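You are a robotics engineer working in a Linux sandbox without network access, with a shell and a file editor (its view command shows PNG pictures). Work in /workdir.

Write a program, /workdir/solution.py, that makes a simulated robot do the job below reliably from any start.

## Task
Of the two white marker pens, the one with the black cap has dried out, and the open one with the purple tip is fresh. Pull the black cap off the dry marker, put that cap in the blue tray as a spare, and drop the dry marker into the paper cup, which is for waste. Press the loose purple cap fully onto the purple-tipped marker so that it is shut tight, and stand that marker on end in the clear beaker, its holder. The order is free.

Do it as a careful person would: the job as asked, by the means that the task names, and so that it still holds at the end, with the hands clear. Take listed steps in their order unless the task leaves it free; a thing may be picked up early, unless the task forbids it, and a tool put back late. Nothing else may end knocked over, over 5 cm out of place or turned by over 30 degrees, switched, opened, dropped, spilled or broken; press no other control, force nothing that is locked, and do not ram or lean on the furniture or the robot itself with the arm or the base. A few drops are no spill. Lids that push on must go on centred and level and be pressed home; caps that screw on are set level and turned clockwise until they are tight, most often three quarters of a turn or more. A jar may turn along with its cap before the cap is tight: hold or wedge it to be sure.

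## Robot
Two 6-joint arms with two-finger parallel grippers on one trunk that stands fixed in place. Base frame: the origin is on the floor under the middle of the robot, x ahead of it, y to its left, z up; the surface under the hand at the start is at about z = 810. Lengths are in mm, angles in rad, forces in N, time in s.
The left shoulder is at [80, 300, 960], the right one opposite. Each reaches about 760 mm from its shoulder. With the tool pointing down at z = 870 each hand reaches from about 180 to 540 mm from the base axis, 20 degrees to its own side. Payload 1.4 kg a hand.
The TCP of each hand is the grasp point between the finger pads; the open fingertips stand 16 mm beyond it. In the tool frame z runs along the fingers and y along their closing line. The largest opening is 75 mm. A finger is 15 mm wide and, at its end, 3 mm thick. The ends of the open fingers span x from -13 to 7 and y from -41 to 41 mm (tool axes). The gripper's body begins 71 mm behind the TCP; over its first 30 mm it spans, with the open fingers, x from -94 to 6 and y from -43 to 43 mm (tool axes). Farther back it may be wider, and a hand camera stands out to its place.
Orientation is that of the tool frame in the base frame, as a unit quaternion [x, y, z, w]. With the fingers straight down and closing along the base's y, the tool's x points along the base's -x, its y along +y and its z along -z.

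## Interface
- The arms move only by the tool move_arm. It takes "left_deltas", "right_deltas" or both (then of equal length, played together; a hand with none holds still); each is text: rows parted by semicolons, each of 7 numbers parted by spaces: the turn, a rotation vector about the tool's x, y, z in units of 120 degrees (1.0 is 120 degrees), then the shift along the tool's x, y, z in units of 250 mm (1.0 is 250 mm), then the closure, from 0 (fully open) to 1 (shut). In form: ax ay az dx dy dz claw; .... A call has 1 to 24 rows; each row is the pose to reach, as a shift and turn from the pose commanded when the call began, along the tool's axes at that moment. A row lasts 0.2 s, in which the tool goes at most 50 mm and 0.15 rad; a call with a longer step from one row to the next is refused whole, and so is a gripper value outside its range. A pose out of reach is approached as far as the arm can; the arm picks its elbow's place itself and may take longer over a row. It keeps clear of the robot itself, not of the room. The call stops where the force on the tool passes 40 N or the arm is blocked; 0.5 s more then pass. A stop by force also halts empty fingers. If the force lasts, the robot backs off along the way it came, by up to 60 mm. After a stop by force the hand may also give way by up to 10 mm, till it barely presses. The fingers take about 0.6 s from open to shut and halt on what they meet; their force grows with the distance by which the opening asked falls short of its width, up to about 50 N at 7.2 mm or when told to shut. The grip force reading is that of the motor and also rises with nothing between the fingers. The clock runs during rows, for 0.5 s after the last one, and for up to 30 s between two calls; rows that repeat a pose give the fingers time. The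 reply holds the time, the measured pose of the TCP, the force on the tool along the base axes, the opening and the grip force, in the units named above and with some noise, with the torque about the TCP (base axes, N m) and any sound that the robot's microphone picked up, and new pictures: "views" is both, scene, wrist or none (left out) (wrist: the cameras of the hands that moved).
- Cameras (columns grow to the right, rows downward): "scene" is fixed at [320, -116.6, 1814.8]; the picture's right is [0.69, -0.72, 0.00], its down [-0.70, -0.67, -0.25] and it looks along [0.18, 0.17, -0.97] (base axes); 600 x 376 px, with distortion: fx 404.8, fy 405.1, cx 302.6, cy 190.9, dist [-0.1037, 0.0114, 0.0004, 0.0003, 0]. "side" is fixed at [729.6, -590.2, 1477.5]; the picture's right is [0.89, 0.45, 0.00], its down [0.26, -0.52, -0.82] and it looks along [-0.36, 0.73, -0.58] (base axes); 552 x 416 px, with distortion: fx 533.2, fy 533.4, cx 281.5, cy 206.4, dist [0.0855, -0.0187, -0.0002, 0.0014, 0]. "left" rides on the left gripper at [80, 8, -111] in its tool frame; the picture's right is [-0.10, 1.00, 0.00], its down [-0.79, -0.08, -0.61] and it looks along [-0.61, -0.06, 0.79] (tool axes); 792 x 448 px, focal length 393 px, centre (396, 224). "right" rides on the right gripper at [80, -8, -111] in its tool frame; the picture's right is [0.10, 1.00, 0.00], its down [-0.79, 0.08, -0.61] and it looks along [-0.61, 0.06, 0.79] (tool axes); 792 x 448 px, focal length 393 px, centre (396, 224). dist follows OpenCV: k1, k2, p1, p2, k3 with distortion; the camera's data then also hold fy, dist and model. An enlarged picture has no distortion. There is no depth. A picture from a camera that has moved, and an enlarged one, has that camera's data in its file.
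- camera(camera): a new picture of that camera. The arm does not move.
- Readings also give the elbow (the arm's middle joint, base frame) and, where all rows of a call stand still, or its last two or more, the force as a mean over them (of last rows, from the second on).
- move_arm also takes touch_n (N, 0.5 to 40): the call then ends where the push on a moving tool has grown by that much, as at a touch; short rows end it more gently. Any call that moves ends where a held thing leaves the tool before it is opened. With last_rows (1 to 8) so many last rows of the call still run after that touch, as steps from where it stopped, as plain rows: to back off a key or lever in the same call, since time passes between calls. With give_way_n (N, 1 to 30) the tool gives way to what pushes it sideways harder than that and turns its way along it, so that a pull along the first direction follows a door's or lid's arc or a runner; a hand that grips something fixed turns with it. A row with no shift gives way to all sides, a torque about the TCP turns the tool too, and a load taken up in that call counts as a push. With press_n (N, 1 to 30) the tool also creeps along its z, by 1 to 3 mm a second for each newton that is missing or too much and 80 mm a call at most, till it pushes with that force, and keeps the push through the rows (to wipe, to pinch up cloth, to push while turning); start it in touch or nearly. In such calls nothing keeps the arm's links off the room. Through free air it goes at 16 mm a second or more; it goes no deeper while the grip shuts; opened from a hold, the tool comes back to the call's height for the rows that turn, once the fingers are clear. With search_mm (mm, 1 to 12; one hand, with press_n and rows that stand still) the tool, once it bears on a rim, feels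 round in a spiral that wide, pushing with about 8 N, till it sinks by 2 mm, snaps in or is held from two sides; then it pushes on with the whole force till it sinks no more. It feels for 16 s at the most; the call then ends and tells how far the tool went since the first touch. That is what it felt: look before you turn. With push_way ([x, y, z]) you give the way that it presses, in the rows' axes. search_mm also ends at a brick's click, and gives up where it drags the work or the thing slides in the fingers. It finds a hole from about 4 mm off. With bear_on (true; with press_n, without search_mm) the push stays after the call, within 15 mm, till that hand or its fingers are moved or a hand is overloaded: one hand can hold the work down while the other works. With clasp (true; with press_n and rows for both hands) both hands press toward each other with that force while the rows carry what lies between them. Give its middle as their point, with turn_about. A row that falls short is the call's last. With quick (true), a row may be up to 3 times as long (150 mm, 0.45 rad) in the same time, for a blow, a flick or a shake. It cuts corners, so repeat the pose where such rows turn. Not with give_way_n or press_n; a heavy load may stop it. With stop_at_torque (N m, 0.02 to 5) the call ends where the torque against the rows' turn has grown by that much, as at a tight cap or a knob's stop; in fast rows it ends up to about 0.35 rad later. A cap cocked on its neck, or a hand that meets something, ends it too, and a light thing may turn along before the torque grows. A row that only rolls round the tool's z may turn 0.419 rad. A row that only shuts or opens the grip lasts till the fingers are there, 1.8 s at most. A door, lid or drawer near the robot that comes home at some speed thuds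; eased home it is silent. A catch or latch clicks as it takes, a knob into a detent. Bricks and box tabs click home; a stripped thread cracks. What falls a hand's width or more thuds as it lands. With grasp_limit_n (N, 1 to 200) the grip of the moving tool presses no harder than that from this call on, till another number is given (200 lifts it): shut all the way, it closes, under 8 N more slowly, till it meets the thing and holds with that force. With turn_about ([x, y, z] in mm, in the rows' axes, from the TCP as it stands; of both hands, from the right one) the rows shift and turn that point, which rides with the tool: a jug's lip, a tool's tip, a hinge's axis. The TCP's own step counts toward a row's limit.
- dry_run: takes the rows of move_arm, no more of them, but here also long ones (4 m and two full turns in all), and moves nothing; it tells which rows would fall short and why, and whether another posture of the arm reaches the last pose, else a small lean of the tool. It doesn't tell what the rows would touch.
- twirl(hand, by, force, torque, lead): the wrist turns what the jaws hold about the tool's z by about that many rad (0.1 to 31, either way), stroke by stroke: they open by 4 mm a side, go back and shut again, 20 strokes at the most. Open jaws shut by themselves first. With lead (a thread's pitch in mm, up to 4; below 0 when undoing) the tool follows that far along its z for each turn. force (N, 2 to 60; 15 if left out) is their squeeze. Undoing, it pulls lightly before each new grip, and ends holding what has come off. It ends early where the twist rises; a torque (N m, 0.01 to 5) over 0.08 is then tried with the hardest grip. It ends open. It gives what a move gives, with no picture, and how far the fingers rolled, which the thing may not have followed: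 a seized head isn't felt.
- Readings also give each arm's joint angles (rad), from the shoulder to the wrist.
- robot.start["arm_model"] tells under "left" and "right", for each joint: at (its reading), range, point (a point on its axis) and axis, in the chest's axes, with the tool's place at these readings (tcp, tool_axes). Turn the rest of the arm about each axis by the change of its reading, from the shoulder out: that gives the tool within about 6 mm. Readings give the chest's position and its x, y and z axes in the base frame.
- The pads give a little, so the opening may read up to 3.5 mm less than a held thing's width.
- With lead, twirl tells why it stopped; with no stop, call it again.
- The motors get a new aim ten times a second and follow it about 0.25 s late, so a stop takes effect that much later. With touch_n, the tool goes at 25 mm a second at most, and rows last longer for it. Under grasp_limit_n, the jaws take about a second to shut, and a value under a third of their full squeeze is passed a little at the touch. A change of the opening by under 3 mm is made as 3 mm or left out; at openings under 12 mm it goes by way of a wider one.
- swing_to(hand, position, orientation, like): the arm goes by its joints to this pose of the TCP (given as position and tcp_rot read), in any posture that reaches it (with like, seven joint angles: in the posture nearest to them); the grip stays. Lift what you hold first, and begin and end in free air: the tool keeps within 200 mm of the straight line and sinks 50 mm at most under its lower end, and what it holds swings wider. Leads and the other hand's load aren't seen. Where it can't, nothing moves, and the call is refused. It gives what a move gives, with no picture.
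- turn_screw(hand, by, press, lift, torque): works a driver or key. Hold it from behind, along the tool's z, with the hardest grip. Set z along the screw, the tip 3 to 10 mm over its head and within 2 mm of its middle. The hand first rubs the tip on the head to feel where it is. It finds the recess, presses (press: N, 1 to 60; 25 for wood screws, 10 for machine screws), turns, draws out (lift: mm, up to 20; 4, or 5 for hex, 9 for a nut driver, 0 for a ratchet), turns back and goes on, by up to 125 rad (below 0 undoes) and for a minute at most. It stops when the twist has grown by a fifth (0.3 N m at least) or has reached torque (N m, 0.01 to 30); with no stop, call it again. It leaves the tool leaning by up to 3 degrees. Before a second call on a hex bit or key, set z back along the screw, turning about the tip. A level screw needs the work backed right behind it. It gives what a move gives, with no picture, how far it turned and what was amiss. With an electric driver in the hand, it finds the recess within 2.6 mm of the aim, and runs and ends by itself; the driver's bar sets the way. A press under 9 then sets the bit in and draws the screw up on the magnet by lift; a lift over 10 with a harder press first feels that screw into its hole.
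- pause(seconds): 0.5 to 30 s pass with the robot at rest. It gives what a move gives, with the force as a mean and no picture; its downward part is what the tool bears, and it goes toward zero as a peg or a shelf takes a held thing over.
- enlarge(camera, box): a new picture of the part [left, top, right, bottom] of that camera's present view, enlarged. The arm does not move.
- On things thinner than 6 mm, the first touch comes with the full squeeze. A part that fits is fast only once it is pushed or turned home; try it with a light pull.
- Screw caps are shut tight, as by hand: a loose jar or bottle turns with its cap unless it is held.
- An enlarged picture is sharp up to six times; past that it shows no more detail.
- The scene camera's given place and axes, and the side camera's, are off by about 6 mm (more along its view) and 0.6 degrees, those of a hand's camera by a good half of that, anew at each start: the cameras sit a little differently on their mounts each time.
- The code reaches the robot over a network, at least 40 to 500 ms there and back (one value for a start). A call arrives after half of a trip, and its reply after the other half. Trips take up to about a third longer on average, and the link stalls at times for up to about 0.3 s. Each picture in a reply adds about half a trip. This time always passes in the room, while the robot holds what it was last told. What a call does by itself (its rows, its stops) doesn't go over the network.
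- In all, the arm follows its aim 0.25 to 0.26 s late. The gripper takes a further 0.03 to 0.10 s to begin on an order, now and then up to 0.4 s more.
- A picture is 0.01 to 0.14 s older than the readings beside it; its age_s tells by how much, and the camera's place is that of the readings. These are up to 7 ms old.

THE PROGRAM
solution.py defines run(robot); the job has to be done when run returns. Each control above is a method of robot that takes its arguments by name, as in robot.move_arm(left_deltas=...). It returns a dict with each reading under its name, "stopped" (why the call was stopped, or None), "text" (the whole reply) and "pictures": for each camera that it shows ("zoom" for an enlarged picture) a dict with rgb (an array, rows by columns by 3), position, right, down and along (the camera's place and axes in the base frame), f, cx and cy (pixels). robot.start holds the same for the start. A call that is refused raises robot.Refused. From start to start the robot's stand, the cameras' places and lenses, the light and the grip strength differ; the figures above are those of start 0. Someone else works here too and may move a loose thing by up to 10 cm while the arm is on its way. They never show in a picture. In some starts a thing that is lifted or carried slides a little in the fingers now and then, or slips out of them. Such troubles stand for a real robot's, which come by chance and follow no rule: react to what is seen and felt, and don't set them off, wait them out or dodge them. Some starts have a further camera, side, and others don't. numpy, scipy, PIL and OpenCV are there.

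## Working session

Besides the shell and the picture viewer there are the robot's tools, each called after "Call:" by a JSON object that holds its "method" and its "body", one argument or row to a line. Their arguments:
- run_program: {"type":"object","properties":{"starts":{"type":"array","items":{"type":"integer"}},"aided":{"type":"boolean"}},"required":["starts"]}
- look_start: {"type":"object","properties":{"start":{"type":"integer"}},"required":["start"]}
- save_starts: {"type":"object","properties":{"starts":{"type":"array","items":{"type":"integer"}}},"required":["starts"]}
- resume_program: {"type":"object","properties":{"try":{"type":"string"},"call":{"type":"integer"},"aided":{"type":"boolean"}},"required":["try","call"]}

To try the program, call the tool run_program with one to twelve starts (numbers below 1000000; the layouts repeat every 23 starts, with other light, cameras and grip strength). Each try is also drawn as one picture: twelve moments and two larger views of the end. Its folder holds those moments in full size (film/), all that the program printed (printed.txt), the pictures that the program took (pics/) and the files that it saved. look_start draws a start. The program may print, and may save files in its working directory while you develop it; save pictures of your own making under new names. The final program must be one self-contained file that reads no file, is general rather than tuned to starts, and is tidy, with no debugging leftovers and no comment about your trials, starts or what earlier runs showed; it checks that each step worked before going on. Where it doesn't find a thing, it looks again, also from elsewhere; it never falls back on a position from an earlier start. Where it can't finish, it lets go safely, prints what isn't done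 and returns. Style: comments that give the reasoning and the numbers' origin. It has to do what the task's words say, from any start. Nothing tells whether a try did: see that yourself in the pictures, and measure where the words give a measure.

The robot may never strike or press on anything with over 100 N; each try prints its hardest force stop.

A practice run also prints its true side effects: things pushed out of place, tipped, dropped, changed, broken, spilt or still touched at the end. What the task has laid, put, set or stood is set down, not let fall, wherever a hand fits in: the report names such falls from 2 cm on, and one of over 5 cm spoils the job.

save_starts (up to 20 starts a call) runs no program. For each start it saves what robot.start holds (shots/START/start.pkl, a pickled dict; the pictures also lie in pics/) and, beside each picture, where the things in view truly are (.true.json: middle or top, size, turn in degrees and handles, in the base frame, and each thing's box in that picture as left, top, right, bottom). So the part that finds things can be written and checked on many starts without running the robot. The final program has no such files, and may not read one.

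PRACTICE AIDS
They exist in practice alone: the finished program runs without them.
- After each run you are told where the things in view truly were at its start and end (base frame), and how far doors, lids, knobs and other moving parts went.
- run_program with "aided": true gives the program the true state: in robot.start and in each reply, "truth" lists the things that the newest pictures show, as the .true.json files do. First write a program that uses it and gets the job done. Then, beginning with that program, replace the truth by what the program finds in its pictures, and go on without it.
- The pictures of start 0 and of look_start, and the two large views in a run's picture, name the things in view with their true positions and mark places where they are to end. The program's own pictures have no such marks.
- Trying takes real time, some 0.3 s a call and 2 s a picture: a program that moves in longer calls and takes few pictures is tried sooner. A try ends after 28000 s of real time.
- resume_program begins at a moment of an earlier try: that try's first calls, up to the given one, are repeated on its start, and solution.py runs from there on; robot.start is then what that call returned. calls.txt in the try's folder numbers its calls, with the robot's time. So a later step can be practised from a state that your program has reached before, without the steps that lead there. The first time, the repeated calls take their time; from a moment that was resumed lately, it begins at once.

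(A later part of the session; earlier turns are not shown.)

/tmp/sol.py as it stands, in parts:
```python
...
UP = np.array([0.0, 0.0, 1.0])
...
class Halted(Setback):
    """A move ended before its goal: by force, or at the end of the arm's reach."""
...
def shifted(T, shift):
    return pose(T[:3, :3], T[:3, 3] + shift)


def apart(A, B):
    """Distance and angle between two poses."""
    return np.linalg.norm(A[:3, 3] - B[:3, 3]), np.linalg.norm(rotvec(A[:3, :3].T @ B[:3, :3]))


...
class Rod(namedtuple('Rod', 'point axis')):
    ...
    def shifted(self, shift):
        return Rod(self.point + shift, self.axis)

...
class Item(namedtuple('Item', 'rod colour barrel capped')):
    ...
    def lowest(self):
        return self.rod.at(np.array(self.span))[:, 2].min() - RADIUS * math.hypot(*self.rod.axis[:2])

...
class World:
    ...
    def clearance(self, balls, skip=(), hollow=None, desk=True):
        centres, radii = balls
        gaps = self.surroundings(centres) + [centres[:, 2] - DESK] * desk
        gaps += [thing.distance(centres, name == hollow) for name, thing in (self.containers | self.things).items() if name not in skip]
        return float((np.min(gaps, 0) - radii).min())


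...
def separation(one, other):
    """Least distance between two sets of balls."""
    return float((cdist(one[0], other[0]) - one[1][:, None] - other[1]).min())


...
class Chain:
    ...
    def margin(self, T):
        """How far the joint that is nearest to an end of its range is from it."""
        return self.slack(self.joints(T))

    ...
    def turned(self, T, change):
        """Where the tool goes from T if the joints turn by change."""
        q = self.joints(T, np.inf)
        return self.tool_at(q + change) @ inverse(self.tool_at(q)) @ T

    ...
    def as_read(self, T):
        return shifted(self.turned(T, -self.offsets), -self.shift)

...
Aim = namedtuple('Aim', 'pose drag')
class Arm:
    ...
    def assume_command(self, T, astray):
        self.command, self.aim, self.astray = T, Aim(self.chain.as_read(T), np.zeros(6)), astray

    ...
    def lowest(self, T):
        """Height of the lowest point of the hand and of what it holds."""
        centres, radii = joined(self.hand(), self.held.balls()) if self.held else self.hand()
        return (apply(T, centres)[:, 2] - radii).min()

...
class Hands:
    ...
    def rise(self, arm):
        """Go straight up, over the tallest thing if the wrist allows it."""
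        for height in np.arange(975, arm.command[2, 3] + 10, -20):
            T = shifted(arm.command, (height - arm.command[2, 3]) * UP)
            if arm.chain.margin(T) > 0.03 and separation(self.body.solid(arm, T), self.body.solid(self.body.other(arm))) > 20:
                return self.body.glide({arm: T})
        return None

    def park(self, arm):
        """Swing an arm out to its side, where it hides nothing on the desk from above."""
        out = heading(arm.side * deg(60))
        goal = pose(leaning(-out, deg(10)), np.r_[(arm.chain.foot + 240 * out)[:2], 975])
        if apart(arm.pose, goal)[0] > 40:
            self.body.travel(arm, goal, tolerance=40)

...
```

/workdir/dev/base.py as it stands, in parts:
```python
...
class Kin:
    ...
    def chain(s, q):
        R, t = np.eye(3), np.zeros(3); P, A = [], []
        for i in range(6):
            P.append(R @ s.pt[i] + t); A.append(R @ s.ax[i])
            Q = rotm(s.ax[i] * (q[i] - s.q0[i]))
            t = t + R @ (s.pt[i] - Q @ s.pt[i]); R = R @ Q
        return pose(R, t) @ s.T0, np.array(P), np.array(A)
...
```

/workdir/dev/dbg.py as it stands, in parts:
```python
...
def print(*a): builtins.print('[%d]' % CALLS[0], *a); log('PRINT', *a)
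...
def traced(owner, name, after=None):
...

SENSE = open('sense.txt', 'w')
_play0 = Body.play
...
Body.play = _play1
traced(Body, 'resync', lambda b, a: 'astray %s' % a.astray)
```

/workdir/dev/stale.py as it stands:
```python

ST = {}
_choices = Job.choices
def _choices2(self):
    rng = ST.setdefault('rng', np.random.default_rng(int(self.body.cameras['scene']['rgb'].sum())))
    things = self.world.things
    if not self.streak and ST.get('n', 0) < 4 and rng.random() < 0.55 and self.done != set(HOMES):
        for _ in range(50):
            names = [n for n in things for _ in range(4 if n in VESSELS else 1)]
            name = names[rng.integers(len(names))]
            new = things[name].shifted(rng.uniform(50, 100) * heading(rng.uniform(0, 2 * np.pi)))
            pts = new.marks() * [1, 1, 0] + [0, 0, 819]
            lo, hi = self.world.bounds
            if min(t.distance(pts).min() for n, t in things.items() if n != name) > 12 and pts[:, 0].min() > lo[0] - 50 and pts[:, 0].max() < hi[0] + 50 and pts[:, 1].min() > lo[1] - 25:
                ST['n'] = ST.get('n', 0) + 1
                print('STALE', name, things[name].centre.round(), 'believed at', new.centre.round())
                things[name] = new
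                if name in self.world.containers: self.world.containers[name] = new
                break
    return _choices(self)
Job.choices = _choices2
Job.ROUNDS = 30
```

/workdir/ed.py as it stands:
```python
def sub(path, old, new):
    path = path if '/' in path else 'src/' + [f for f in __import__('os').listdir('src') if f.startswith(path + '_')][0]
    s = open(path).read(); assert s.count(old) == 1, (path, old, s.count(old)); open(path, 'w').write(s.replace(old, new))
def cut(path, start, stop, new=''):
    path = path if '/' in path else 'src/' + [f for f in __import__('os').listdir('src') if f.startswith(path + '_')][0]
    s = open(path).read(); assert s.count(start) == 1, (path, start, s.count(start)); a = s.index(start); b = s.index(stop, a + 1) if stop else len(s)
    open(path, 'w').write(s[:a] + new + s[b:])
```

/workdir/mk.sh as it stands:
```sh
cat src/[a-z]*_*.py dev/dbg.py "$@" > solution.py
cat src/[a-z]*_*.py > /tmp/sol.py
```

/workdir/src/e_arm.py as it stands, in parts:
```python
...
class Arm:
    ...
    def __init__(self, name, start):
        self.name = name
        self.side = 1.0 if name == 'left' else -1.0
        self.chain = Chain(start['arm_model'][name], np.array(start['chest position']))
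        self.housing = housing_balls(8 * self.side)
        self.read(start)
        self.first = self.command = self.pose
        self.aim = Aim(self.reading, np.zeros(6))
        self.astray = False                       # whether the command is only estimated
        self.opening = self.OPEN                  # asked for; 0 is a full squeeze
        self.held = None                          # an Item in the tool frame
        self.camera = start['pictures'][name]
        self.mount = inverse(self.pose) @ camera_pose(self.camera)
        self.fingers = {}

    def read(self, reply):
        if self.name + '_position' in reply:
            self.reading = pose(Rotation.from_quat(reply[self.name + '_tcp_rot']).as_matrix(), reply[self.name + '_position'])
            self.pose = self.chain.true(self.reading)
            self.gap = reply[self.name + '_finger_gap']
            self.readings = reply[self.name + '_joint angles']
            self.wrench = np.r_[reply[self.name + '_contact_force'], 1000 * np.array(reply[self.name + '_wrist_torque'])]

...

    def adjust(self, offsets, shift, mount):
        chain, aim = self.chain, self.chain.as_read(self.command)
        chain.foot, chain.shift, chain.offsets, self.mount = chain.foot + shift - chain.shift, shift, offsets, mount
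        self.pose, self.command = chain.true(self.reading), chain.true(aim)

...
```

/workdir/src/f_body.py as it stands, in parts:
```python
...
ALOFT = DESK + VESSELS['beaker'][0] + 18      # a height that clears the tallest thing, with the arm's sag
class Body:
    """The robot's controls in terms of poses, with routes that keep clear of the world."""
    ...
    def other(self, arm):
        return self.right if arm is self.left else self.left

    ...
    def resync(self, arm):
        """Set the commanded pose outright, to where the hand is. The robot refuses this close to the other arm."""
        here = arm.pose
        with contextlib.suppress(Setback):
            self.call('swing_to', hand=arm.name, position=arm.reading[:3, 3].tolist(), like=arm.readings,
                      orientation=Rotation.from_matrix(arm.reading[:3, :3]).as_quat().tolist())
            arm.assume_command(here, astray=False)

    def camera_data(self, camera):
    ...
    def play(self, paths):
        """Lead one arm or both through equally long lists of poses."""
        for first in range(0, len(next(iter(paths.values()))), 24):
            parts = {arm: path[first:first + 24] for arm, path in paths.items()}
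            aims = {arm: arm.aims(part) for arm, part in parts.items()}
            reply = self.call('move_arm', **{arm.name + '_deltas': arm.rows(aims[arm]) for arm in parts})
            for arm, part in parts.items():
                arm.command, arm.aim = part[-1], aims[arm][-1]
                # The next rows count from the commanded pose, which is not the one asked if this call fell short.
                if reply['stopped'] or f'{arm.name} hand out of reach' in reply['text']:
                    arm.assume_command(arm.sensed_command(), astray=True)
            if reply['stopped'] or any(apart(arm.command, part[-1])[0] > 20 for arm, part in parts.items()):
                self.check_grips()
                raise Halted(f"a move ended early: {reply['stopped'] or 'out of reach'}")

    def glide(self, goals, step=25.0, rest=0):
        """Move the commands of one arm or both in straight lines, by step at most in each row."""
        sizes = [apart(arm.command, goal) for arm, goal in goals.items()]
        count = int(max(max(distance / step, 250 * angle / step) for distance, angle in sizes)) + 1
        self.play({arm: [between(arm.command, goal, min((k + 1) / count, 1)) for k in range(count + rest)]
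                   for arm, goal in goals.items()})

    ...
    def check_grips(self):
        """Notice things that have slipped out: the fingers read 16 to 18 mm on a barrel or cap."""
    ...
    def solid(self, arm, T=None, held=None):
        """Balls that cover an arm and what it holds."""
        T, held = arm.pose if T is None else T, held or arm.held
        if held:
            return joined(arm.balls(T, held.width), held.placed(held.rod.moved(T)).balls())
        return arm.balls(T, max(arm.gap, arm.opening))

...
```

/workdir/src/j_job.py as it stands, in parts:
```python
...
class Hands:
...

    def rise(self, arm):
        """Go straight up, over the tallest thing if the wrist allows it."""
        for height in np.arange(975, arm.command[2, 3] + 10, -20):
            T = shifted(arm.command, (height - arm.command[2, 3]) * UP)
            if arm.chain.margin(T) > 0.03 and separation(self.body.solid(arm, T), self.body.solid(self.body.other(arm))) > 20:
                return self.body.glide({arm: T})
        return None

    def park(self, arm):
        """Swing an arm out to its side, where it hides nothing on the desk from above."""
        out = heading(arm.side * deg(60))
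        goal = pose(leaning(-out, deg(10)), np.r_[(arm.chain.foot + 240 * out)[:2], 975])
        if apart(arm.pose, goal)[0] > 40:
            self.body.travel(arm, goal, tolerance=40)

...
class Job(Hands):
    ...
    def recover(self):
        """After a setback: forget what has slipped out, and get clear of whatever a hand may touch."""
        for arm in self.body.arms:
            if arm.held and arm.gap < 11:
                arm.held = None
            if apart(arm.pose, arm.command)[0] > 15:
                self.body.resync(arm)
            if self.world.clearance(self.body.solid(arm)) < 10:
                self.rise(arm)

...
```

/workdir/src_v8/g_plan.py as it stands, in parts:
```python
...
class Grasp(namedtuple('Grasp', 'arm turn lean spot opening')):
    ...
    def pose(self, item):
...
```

```bash
cd /workdir && cat src/d_world.py src/i_lookout.py
```

```text
# ---------------------------------------------------------------- what stands on the desk

class Vessel(namedtuple('Vessel', 'centre radius foot')):
    """An upright round container: the middle and radius of its rim, and the radius of its foot."""

    def distance(self, points, hollow=False):
        over = points[:, 2] - self.centre[2]
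        wall = np.interp(points[:, 2], [DESK, self.centre[2]], [self.foot, self.radius])
        aside = np.linalg.norm(points[:, :2] - self.centre[:2], axis=1)
        aside = np.maximum(aside - self.radius - 1, wall - 3 - aside if hollow else 0)
        return np.hypot(np.maximum(aside, 0), np.maximum(over, 0))

    def contains(self, point):
        return bool(np.linalg.norm((point - self.centre)[:2]) < self.radius)

    def marks(self):
        return self.centre + self.radius * np.array([heading(angle) for angle in np.arange(12) * np.pi / 6])

    def shifted(self, shift):
        return self._replace(centre=self.centre + shift)


class Tray(namedtuple('Tray', 'centre axes half')):
    """An open box: the middle of its rim, the directions of its sides (rows) and their half lengths."""

    @property
    def whole(self):
        """Whether it has its full size, rather than being cut by a picture's edge or by an arm."""
        return bool((np.abs(np.sort(2 * self.half) - TRAY_SIDES) < 25).all())

    def distance(self, points, hollow=False):
        beyond = np.abs((points - self.centre) @ self.axes.T) - self.half
        aside = np.linalg.norm(np.maximum(beyond, 0), axis=1)
        if hollow:
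            aside = np.maximum(aside, -beyond.max(1) - 6)
        return np.hypot(aside, np.maximum(points[:, 2] - self.centre[2], 0))

    def contains(self, point):
        return bool((np.abs(self.axes @ (point - self.centre)) < self.half).all())

    def marks(self):
        return self.centre + np.array(list(itertools.product((-1, 0, 1), repeat=2))) * self.half @ self.axes

    def shifted(self, shift):
        return self._replace(centre=self.centre + shift)


class Item(namedtuple('Item', 'rod colour barrel capped')):
    """A marker (barrel is true), with or without its cap, or a loose cap."""

    @property
    def name(self):
        return self.colour + (' marker' if self.barrel else ' cap')

    @property
    def span(self):
        return (-BARREL if self.barrel else 0.0), (CAP if self.capped else NIB)

    @property
    def shape(self):
        return marker_shape(self.colour, self.capped) if self.barrel else cap_shape(self.colour)

    @property
    def centre(self):
        return self.rod.at(sum(self.span) / 2)

    @property
    def standing(self):
        return abs(self.rod.axis[2]) > 0.7

    @property
    def by_cap(self):
        """Of a held thing: whether the fingers are on its cap."""
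        return self.capped and self.rod.point @ self.rod.axis < 0

    @property
    def width(self):
        """Of a held thing: its size between the pads."""
        return CAP if abs(self.rod.axis[1]) > 0.7 else 2 * RADIUS

    def balls(self):
        """Centres and radii of balls that fill the thing."""
        start, stop = self.span[0] + RADIUS, self.span[1] - RADIUS
        centres = self.rod.at(np.linspace(start, stop, int((stop - start) / 9) + 2))
        return centres, np.full(len(centres), RADIUS)

    def distance(self, points, hollow=False):
        s = np.clip((points - self.rod.point) @ self.rod.axis, self.span[0] + 6, self.span[1] - 6)
        return np.linalg.norm(points - self.rod.at(s), axis=1) - RADIUS

    def marks(self):
        return self.balls()[0]

    def lowest(self):
        return self.rod.at(np.array(self.span))[:, 2].min() - RADIUS * math.hypot(*self.rod.axis[:2])

    def placed(self, rod):
        return self._replace(rod=rod)

    def shifted(self, shift):
        return self.placed(self.rod.shifted(shift))


class World:
    """What is known to stand on the desk, by name."""

    def __init__(self):
        self.things = {}
        self.containers = {}                      # where last seen: they stay obstacles even while they are not found
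        self.bounds = None                        # least and greatest x and y at which things have been seen

    def clear(self):
        self.things, self.containers, self.bounds = {}, {}, None

    def enter(self, name, thing):
        """Note where a thing has been found, or with None that it has not."""
        self.things.pop(name, None)
        if thing:
            self.things[name] = thing
            if not isinstance(thing, Item):
                self.containers[name] = thing
            marks = thing.marks()[:, :2] if self.bounds is None else np.vstack([thing.marks()[:, :2], self.bounds])
            self.bounds = np.array([marks.min(0), marks.max(0)])

    def covers(self, points):
        """Which points lie about where the job's things are, and so on the desk rather than on other gear."""
        if self.bounds is None:
            return np.ones(points.shape[:-1], bool)
        return ((points[..., :2] > self.bounds[0] - [160, 80]) & (points[..., :2] < self.bounds[1] + [60, 80])).all(-1)

    def surroundings(self, points):
        """Distances to what is not part of the job.

        The beam that carries the arms reaches about 150 mm ahead and up to z = 900, with a mast in its
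        middle. The desk is only known to be free where the job's things are: behind them rises the
        console, and to either side stands other gear, up to 110 mm high.
        """
        x, y, z = points.T
        gaps = [np.hypot(np.maximum(x - 150, 0), np.maximum(z - 900, 0)), np.hypot(x, y) - 50]
        if self.bounds is not None:
            (front, right), (back, left) = self.bounds
            beyond = np.maximum([front + 15 - x, np.minimum(y - right, left - y) + 15, z - DESK - 110], 0)
            gaps += [back + 45 - x, np.linalg.norm(beyond, axis=0)]
        return gaps

    def clearance(self, balls, skip=(), hollow=None, desk=True):
        centres, radii = balls
        gaps = self.surroundings(centres) + [centres[:, 2] - DESK] * desk
        gaps += [thing.distance(centres, name == hollow) for name, thing in (self.containers | self.things).items() if name not in skip]
        return float((np.min(gaps, 0) - radii).min())


def joined(*sets):
    return np.vstack([centres for centres, _ in sets]), np.concatenate([radii for _, radii in sets])


def separation(one, other):
    """Least distance between two sets of balls."""
    return float((cdist(one[0], other[0]) - one[1][:, None] - other[1]).min())


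# ---------------------------------------------------------------- keeping the world up to date

class Lookout:
    """Finds the things on the desk: a rough search in a whole picture, then a fit in an enlarged one."""

    def __init__(self, body):
        self.body, self.world = body, body.world
        self.first = None                         # the first overhead picture that showed the dry marker, and that marker
        self.bare = {}                            # by vessel: the edges within its rim when it was first seen, empty
        self.glimpse = None                       # as much of the tray as the latest search for it has shown
        self.mirages = []                         # places at which a look from close by has found nothing

    def hidden(self, points, camera='scene', balls=None):
        """Which points lie outside a camera's picture, or behind the arms and what they hold."""
        data, balls = self.body.camera_data(camera), balls or joined(*map(self.body.solid, self.body.arms))
        return hidden_by(points, data['position'], balls, 12) | ~in_picture(data, points)

    def survey(self, names, camera, pic):
        """Look for the named things in a camera's picture. What is hidden keeps its place; what is not found is forgotten."""
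        markers = functools.cache(lambda: marker_candidates(pic, self.world))
        for name in names:
            old = self.world.things.get(name)
            colour, _, kind = name.rpartition(' ')
            if old and (camera != 'scene' or self.hidden(old.marks()).mean() > (0.35 if kind in VESSELS else 0.1)):
                continue
            if kind == 'tray':
                self.glimpse = find_tray(pic)
                found = [self.glimpse] if self.glimpse and self.glimpse.whole else []
            elif kind == 'marker':
                found = self.markers(camera, colour, pic, old, markers)
            elif kind == 'cap':
                found = self.caps(camera, colour, pic, old)
            else:
                found = self.vessels(camera, name, pic)
            thing = next(filter(None, found), None)
            self.world.enter(name, None if thing and self.within_home(name, thing, pic['position']) else thing)
            if thing and camera == 'scene':
                if name in VESSELS and name not in self.bare:
                    self.bare[name] = self.edges_within(thing)
                if name == 'black marker' and self.first is None:
                    self.first = pic, thing

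    def within_home(self, name, item, eye):
        """Whether a thing that seems to lie on the desk is in its container, or shows through its opening."""
        home = self.world.things.get(HOMES.get(name))
        if home is None:
            return False
        at_rim = item.centre + (eye - item.centre) * (home.centre[2] - item.centre[2]) / (eye[2] - item.centre[2])
        return home.contains(item.centre) or home.contains(at_rim)

    def edges_within(self, vessel):
        """The area of clear edges within a vessel's rim, in mm2; a marker that stands in it adds 250 or more."""
        centre = vessel.centre
        plan = Plan(self.body.enlarged('scene', centre, 170), centre[2], 1.0, centre[:2] - 50, centre[:2] + 50)
        inside = np.linalg.norm(plan.places - centre, axis=-1) < vessel.radius - 6
        return int((ndimage.gaussian_gradient_magnitude(plan.maps['white'], 1.0)[inside] > 0.04).sum())

    def occupied(self, name, camera, pic):
        """Whether a camera shows something new in a container."""
        home = self.world.things.get(name)
        if home is None:
            return False
        if name == 'tray':
            return any(map(home.contains, self.spots(camera, 'black', pic)))
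        return camera == 'scene' and not self.hidden(home.marks()).any() and self.edges_within(home) > self.bare.get(name, 0) + 130

    def spots(self, camera, colour, pic):
        """The patches in a picture that could be a loose cap, without those on the robot or on the furniture."""
        return [spot for spot in spot_candidates(pic, colour, self.world)
                if not self.hidden(spot[None], camera)[0] and not self.fixture(camera, colour, pic, spot)]

    def fixture(self, camera, colour, pic, spot):
        """Whether a black spot in an overhead picture was dark from the start, as knobs, sockets and handles are."""
        if (camera, colour) != ('scene', 'black') or self.first is None or self.first[1].distance(spot[None])[0] < 20:
            return False
        then, now = (sample(colour_maps(p['rgb'])['white'], project(pic, spot[None]))[0] for p in (self.first[0], pic))
        return then - now < 0.3

    def vessels(self, camera, name, pic):
        _, radius, foot = VESSELS[name]
        old, cup = self.world.containers.get(name), name != 'cup' and self.world.things.get('cup')
        for guess in vessel_candidates(pic, name, old):
            if (cup and cup.distance(guess[None])[0] < radius - 12
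                    or self.hidden(Vessel(guess, radius, foot).marks(), camera).mean() > 0.5):
                continue
            centre, clarity, warmth = fit_rim(self.body.enlarged(camera, guess, 170), guess, radius)
            stayed = old and np.linalg.norm(centre - old.centre) < 8
            # Where it could be either vessel: the paper cup is cream inside, while the desk shows through the beaker.
            if clarity > (0.25 if stayed else 0.35) and (stayed or cup or (warmth > 0.06) == (name == 'cup')):
                yield Vessel(centre, radius, foot)

    def tray_unmoved(self, camera):
        """Whether a line just inside the tray's rim is still blue wherever a camera sees it."""
        tray, pic = self.world.things['tray'], self.body.picture(camera)
        steps = np.linspace(-1, 1, 9)
        line = np.array([(a, b) for a in steps for b in steps if max(abs(a), abs(b)) == 1])
        points = tray.centre + line * (tray.half - 22) @ tray.axes
        points = points[~self.hidden(points, camera)]
        return len(points) == 0 or (~is_blue(sample(pic['rgb'], project(pic, points)))).sum() < 4

    def best_fit(self, camera, items, reach):
        """Of several things that may lie at one place, the one that fits best, if it shows whole and fits well."""
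        if any(self.hidden(item.marks(), camera).mean() > 0.1 for item in items):
            return None
        view = self.body.close_up(camera, items[0].centre, np.ptp(items[0].span) + 2 * reach + 30)
        fits = [(fit_rod(view, item.shape, item.rod, Doubt(reach, UP, 0.3, 0.005, 0.0 if item.standing else 0.14),
                         self.body.blockers()), item) for item in items]
        fit, item = max(fits, key=lambda pair: pair[0].quality)
        if fit.quality < CLEAR + 0.1:             # a search tries many places, so it has to be stricter
            return None
        if sum(np.linalg.norm(place - item.placed(fit.rod).centre) < 12 for place in self.mirages) > 1:
            return None
        return item.placed(right_way_round(view, fit.rod) if item.name == 'purple cap' and not item.standing else fit.rod)

    def markers(self, camera, colour, pic, old, candidates):
        def fit(rod):
            return self.best_fit(camera, [Item(rod, colour, True, capped) for capped in (True, False)], 12)

        if old:
            yield fit(old.rod)
        yield from (fit(rod) for rod in candidates()[colour] if not self.fixture(camera, colour, pic, rod.at(NECK / 2)))

    def caps(self, camera, colour, pic, old):
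        if old:
            yield self.best_fit(camera, [old], 8)
        marker = self.world.things.get(colour + ' marker')
        for spot in self.spots(camera, colour, pic)[:12]:
            if marker and marker.distance(spot[None])[0] < 2:
                continue
            middle = np.r_[spot[:2], DESK + RADIUS]
            rods = [Rod(np.r_[spot[:2], DESK], UP)] + [Rod(middle - CAP / 2 * heading(a), heading(a)) for a in np.arange(12) * np.pi / 12]
            yield self.best_fit(camera, [Item(rod, colour, False, True) for rod in rods], 10)

    def sight(self, arm, item):
        """The thing as the hand's camera shows it from close by."""
        view = self.body.close_up(arm.name, item.centre, np.ptp(item.span) + 70)
        fit = fit_rod(view, item.shape, item.rod, Doubt(24, UP, 5, 0.06, 0.11), arm.balls(arm.pose))
        if fit.quality < 0.45:
            self.mirages.append(item.centre)
            raise Setback(f'the {item.name} is no longer where it was')
        # The thing rests on the desk; a height or a tilt in the fit is the hand's own error.
        middle, axis = fit.rod.at(sum(item.span) / 2), item.rod.axis if item.standing else flat(fit.rod.axis)
        return item.placed(Rod(np.r_[middle[:2], item.centre[2]] - sum(item.span) / 2 * axis, axis))

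    def carries(self, arm, shape):
        """Whether the overhead camera or the hand's own shows a part of this shape on what the hand holds."""
        rod = arm.carried().rod
        centre = rod.at((shape[0].start + shape[-1].stop) / 2)
        return any(fit_rod(self.body.close_up(camera, centre, 150), shape, rod, Doubt(20, None, 3, 0.03, 0.16),
                           self.body.blockers()).quality > CLEAR
                   for camera in ('scene', arm.name) if in_picture(self.body.camera_data(camera), centre))
```

```bash
cd /workdir && cat > /tmp/e3.py <<'EOF'
from ed import *
cut('e', "            self.wrench = ", "    def adjust", """
    def rest_at(self, T):
        \"\"\"Note that the robot has taken T as the commanded pose.\"\"\"
        self.command, self.aim = T, Aim(self.chain.as_read(T), np.zeros(6))

""")
sub('e', "# whether the command is only estimated", "# whether the robot's commanded pose may differ from aim")
sub('f', """            arm.assume_command(here, astray=False)
""", """            arm.rest_at(here)
            arm.astray = False
""")
sub('f', '''"""Set the commanded pose outright, to where the hand is. The robot refuses this close to the other arm."""''',
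 '''"""Rows count from the commanded pose, which a halt leaves uncertain.

        swing_to sets it outright. That is refused close to the other arm, and then has to be tried again later.
        """''')
cut('f', "                # The next rows count from", "    def glide", """                arm.astray |= bool(reply['stopped']) or short
                if reply['stopped']:
                    arm.rest_at(arm.pose)
            if reply['stopped'] or short and any(apart(arm.pose, arm.command)[0] > 20 for arm in parts):
                self.check_grips()
                raise Halted(f"a move ended early: {reply['stopped'] or 'out of reach'}")

""")
sub('f', """for arm in parts})
            for arm, part in parts.items():""", """for arm in parts})
            short = 'out of reach' in reply['text']
            for arm, part in parts.items():""")
cut('j', "    def rise(self, arm):", "    def park(", '''    def rise(self, arm):
        """Go up over the tallest thing: straight as far as the wrist allows, and on from there by the shoulder."""
        body, path = self.body, [arm.command]
        while arm.lowest(path[-1]) < ALOFT + 5 and len(path) < 24:
            steps = shifted(path[-1], 15 * UP), arm.chain.turned(path[-1], np.array([0, -0.03, 0, 0, 0, 0]))
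            steps = [T for T in steps if arm.chain.margin(T) > min(arm.chain.margin(path[0]) - 0.001, 0.03)
                     and separation(body.solid(arm, T), body.solid(body.other(arm))) > 15]
            if not steps:
                break
            path.append(steps[0])
        body.play({arm: path[1:]})

''')
sub('j', """            if apart(arm.pose, arm.command)[0] > 15:
                self.body.resync(arm)
            if self.world.clearance(self.body.solid(arm)) < 10:
""", """            if arm.astray or apart(arm.pose, arm.command)[0] > 15:
                self.body.resync(arm)
            if self.world.clearance(self.body.solid(arm)) < 10 or self.streak > 1:
""")
cut('dev/dbg.py', "SENSE = open", "traced(Body, 'resync'")
EOF
PYTHONPATH=. python /tmp/e3.py; sed -n 30,45p src/f_body.py; sed -n 72,92p src/f_body.py; ./tr.sh 044_start4 271 288 200 | grep "route\|travel"; cat src/g_plan.py
```

```text
            arm.read(reply)
        self.heard = next((line for line in reply['text'].split('\n') if line.startswith('heard')), self.heard)
        return reply

    def resync(self, arm):
        """Rows count from the commanded pose, which a halt leaves uncertain.

        swing_to sets it outright. That is refused close to the other arm, and then has to be tried again later.
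        """
        here = arm.pose
        with contextlib.suppress(Setback):
            self.call('swing_to', hand=arm.name, position=arm.reading[:3, 3].tolist(), like=arm.readings,
                      orientation=Rotation.from_matrix(arm.reading[:3, :3]).as_quat().tolist())
            arm.rest_at(here)
            arm.astray = False


    def blockers(self):
        return joined(*(arm.balls(arm.pose) for arm in self.arms))

    def play(self, paths):
        """Lead one arm or both through equally long lists of poses."""
        for first in range(0, len(next(iter(paths.values()))), 24):
            parts = {arm: path[first:first + 24] for arm, path in paths.items()}
            aims = {arm: arm.aims(part) for arm, part in parts.items()}
            reply = self.call('move_arm', **{arm.name + '_deltas': arm.rows(aims[arm]) for arm in parts})
            short = 'out of reach' in reply['text']
            for arm, part in parts.items():
                arm.command, arm.aim = part[-1], aims[arm][-1]
                arm.astray |= bool(reply['stopped']) or short
                if reply['stopped']:
                    arm.rest_at(arm.pose)
            if reply['stopped'] or short and any(apart(arm.pose, arm.command)[0] > 20 for arm in parts):
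                self.check_grips()
                raise Halted(f"a move ended early: {reply['stopped'] or 'out of reach'}")

    def glide(self, goals, step=25.0, rest=0):
[271] route n 31 from [396. 148. 977.] to [511. 381. 968.] xmin 396 zmax 977 low 954
[271] route n 3 from [511. 381. 968.] to [509. 380. 917.] xmin 509 zmax 968 low 908
[273] travel left T[509. 378. 925.] z[-0. -0. -1.] x[0. 1. 0.] off 0.7
[283] route n 3 from [509. 378. 928.] to [510. 378. 979.] xmin 509 zmax 979 low 936
[283] route n 31 from [510. 378. 979.] to [188. 509. 975.] xmin 188 zmax 991 low 958
[285] travel left T[187.6 509.2 975. ] z[ 0.09 0.15 -0.98] x[-0.49 -0.85 -0.17] off 0.7
[288] route n 19 from [188. 509. 975.] to [ 376. 214. 1134.] xmin 188 zmax 1134 low 963
# ---------------------------------------------------------------- choosing poses

HOVER = 50.0                      # height over a grasp from which the hand camera sees the thing well
FINGERTIP = np.array([0.0, 0.0, 16.0])


class Grasp(namedtuple('Grasp', 'arm turn lean spot opening')):
    """A way to take a thing off the desk.

    turn gives the camera's side: its heading for a standing cap, otherwise its angle from the
    thing's axis. spot is the place along the axis that the fingertips go to.
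    """

    def pose(self, item):
        target = item.rod.at(self.spot)
        if item.standing:
            R = leaning(heading(self.turn), self.lean)
            return pose(R, target - R @ FINGERTIP)
        R = leaning(rot(self.turn * UP) @ item.rod.axis, self.lean)
        lowest = (self.arm.finger_points(self.opening) @ R[2]).min()
        return pose(R, np.r_[(target - R @ FINGERTIP)[:2], DESK + 1 - lowest])

    def held(self, item):
        """The thing in the tool frame once the fingers have centred it."""
        return item.placed(item.rod.moved(inverse(self.pose(item))))

    def room(self, world, item, ignore=()):
        T, skip = self.pose(item), [item.name, *ignore]
        centres, radii = self.arm.balls(T, self.opening)
        tips = np.linalg.norm(centres - T[:3, 3], axis=1) < 45
        # Neighbours are located relative to the thing itself, so the fingertips may pass them closely.
        return min(world.clearance((centres[tips], radii[tips]), skip, desk=False) + 8,
                   world.clearance((centres[~tips], radii[~tips]), skip),
                   world.clearance(self.arm.balls(shifted(T, HOVER * UP), self.opening), skip))


def fit_to_meet(held):
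    """Whether a thing is held so that the two hands can work on it together."""
    along, _, outward = held.rod.axis
    if not held.barrel:                           # the hand's camera has to watch the neck go into the mouth
        return along < -0.2 and outward < 0.2
    # The end that the other hand comes to must not slope back towards this one's body.
    return held.by_cap and outward < 0.4 if held.capped else outward > -0.2


def plan_grasps(body, item, arms, spots, suits=lambda held: True, ignore=(), least=9):
    """The feasible grasps, best first: much room round the hand and in the joints, and a moderate lean.

    A marker is taken at one of the spots along its axis, a cap by its middle.
    """
    leans = np.radians([-30, -20, -10, 0, 10, 20, 30, 38, 45])
    if item.standing:
        styles = list(itertools.product(np.arange(0, 2 * np.pi, deg(15)), np.radians([20, 30, 40]), [CAP / 2], (42, 32)))
    else:
        styles = list(itertools.product((0, np.pi), leans, spots if item.barrel else [CAP / 2], (42, 32)))
        if not item.barrel:                       # a cap that has rolled up against something can be taken by its ends
            styles += itertools.product((-np.pi / 2, np.pi / 2), [deg(-40), *leans], [CAP / 2], [62])
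    found = []
    for arm, style in itertools.product(arms, styles):
        grasp = Grasp(arm, *style)
        T, held = grasp.pose(item), grasp.held(item)
        slack = min(arm.chain.margin(T), arm.chain.margin(shifted(T, HOVER * UP)))
        if slack < 0.1 or not suits(held):
            continue
        room = grasp.room(body.world, item, ignore)
        if room > least:
            awkward = abs(grasp.lean - deg(30) * item.standing) + (held.width == CAP) + 0.3 * body.misses[grasp[:4]]
            found.append((min(room, 30) / 20 + min(slack, 0.35) / 0.35 + (grasp.opening - held.width) / 40 - awkward, grasp))
    return [grasp for _, grasp in sorted(found, key=lambda f: -f[0])]


def far_end(held):
    """A held marker as a Rod whose point is the end that lies farther from the hand, its axis pointing there."""
    start, stop = held.span
    if np.linalg.norm(held.rod.at(stop)) > np.linalg.norm(held.rod.at(start)):
        return Rod(held.rod.at(stop), held.rod.axis)
    return held.rod.reversed(start)


def plan_insertion(body, arm, held, name, near=None):
    """Hand poses that lower a marker end first into the cup or the beaker, or None if there are none.

    The wrist cannot point down from high up, so the marker comes in at a slant and is raised
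    upright on the way. With near, only paths that begin about there are wanted.
    """
    vessel, foot = body.world.things[name], far_end(held)
    floor = DESK + FLOORS[name]
    towards = flat(arm.chain.foot - vessel.centre)
    # In the beaker the marker has to stand and be set down; the cup is only for waste.
    slants, fall = ((0, 6), 12) if name == 'beaker' else ((0, 8, 15), 40)
    heights = np.linspace(vessel.centre[2] + 25, floor + 8, 12)
    best, best_score = None, -np.inf
    for swing, roll, first, last in itertools.product((0, -0.6, 0.6), np.arange(12) * np.pi / 6, (0, 15, 30, 45, 60), slants):
        side = rot(swing * UP) @ towards
        path = []
        for k, height in enumerate(heights):
            slant = deg(last + (first - last) * (1 - k / (len(heights) - 1)) ** 1.5)
            down = -UP * math.cos(slant) - side * math.sin(slant)
            aside = min(max(vessel.centre[2] - height, 0) * math.tan(slant) / 2, 10)
            goal = Rod(np.r_[vessel.centre[:2], height] - aside * side, down)
            path.append(hand_for(foot, goal, rot(roll * down) @ np.cross(UP, side)))
            if arm.chain.margin(path[-1]) < 0.08 or (k == 0 and near is not None and apart(path[0], near)[1] > 0.45):
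                break
        else:
            slack = min(map(arm.chain.margin, path))
            score = min(slack, 0.25) / 0.25 - first / 100 - last / 10
            if score + 1.5 < best_score:
                continue
            rooms = [min(body.world.clearance(arm.balls(T, held.width + PLAY), hollow=name),
                         body.world.clearance(held.placed(held.rod.moved(T)).balls(), hollow=name, desk=False)) for T in path]
            count = next((k for k, room in enumerate(rooms) if room < 9), len(path))
            if count and heights[count - 1] - floor - 8 <= fall:
                score += min(*rooms[:count], 22) / 15 - (heights[count - 1] - heights[-1]) / 15
                if score > best_score:
                    best, best_score = path[:count], score
    return best


def plan_vantage(body, arm, marks, sights, distance, taken):
    """A pose from which a hand's camera sees as many of the marks as can be, or None.

    It looks roughly along one of the sights and from that distance; the arm keeps out of the taken space (balls).
    """
    random, found = body.random, []
    over_fingers = rot([-0.33, 0, 0])             # they leave the picture free from 8 to 30 degrees above its middle
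    for _ in range(8000):
        sight = unit(random.choice(sights) + random.uniform(0.3, 0.7) * unit(random.normal(size=3)))      # within 45 degrees
        eye = marks.mean(0) - random.uniform(0.7, 1.3) * distance * sight
        T = pose(frame(sight, random.normal(size=3)) @ over_fingers, eye) @ inverse(arm.mount)
        if arm.chain.margin(T) > 0.15:
            balls = body.solid(arm, T)
            seen = in_picture(arm.eye(T), marks, 8) & ~hidden_by(marks, eye, balls, 7)
            found.append((20 * seen.mean() - np.abs(arm.angles(T) - arm.angles(arm.command)).sum(), T, balls))
    for _, T, balls in sorted(found, key=lambda f: -f[0]):
        if body.world.clearance(balls) > body.room + 20 and separation(balls, taken) > 70:
            return T
    return None


def plan_laying(body, arm, held, places, floor, hollow=None):
    """Hand poses that lay a held thing down at one of the places: one for each heading of the hand, the best first."""
    best = {}
    for turn, lean in itertools.product(np.arange(12) * np.pi / 6, np.radians([-38, -25, -12, 0, 12, 22, 30, 40])):
        R = leaning(heading(turn), lean)
        item = held.placed(held.rod.moved(pose(R, np.zeros(3))))
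        sunk = min(item.lowest(), (arm.finger_points(held.width + PLAY) @ R[2]).min())
        # How far its middle drops once it is let go; a cap may also be stood on its mouth.
        stands = not item.barrel and item.rod.axis[2] > 0.985
        drop = item.centre[2] - sunk - (CAP / 2 if stands else RADIUS)
        if drop > 16:
            continue
        for rank, place in enumerate(places):
            T = pose(R, np.r_[(place - item.centre)[:2], floor - sunk])
            slack = min(arm.chain.margin(T), arm.chain.margin(shifted(T, 95 * UP if hollow else HOVER * UP)))
            if slack > 0.08:
                centres, radii = arm.balls(T, held.width + PLAY)
                far = np.linalg.norm(centres - T[:3, 3], axis=1) > 60
                room = min(body.world.clearance(joined((centres, radii), item.shifted(T[:3, 3]).balls()), hollow=hollow, desk=False),
                           body.world.clearance((centres[far], radii[far]), hollow=hollow) + 10)
                score = min(room, 40) / 20 + min(slack, 0.25) / 0.25 - drop / 8 - rank / 10
                if room > 18 and (turn not in best or score > best[turn][0]):
                    best[turn] = score, T
    return [T for _, T in sorted(best.values(), key=lambda pair: -pair[0])]
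```

```bash
cd /workdir && cat > dev/short.py <<'EOF'

SH = {}
_call3 = Body.call
def _call4(self, control, **kw):
    r = _call3(self, control, **kw)
    rng = SH.setdefault('rng', np.random.default_rng(int(self.cameras['scene']['rgb'].sum()) + 5))
    if control == 'move_arm' and SH.get('n', 0) < 4 and rng.random() < (0.09 if len(kw) == 2 else 0.01):
        SH['n'] = SH.get('n', 0) + 1
        r['text'] += '\nright hand out of reach'; print('FAKE short', len(kw))
    return r
Body.call = _call4
EOF
sh mk.sh dev/stale.py dev/short.py
```

```text
(no output)
```

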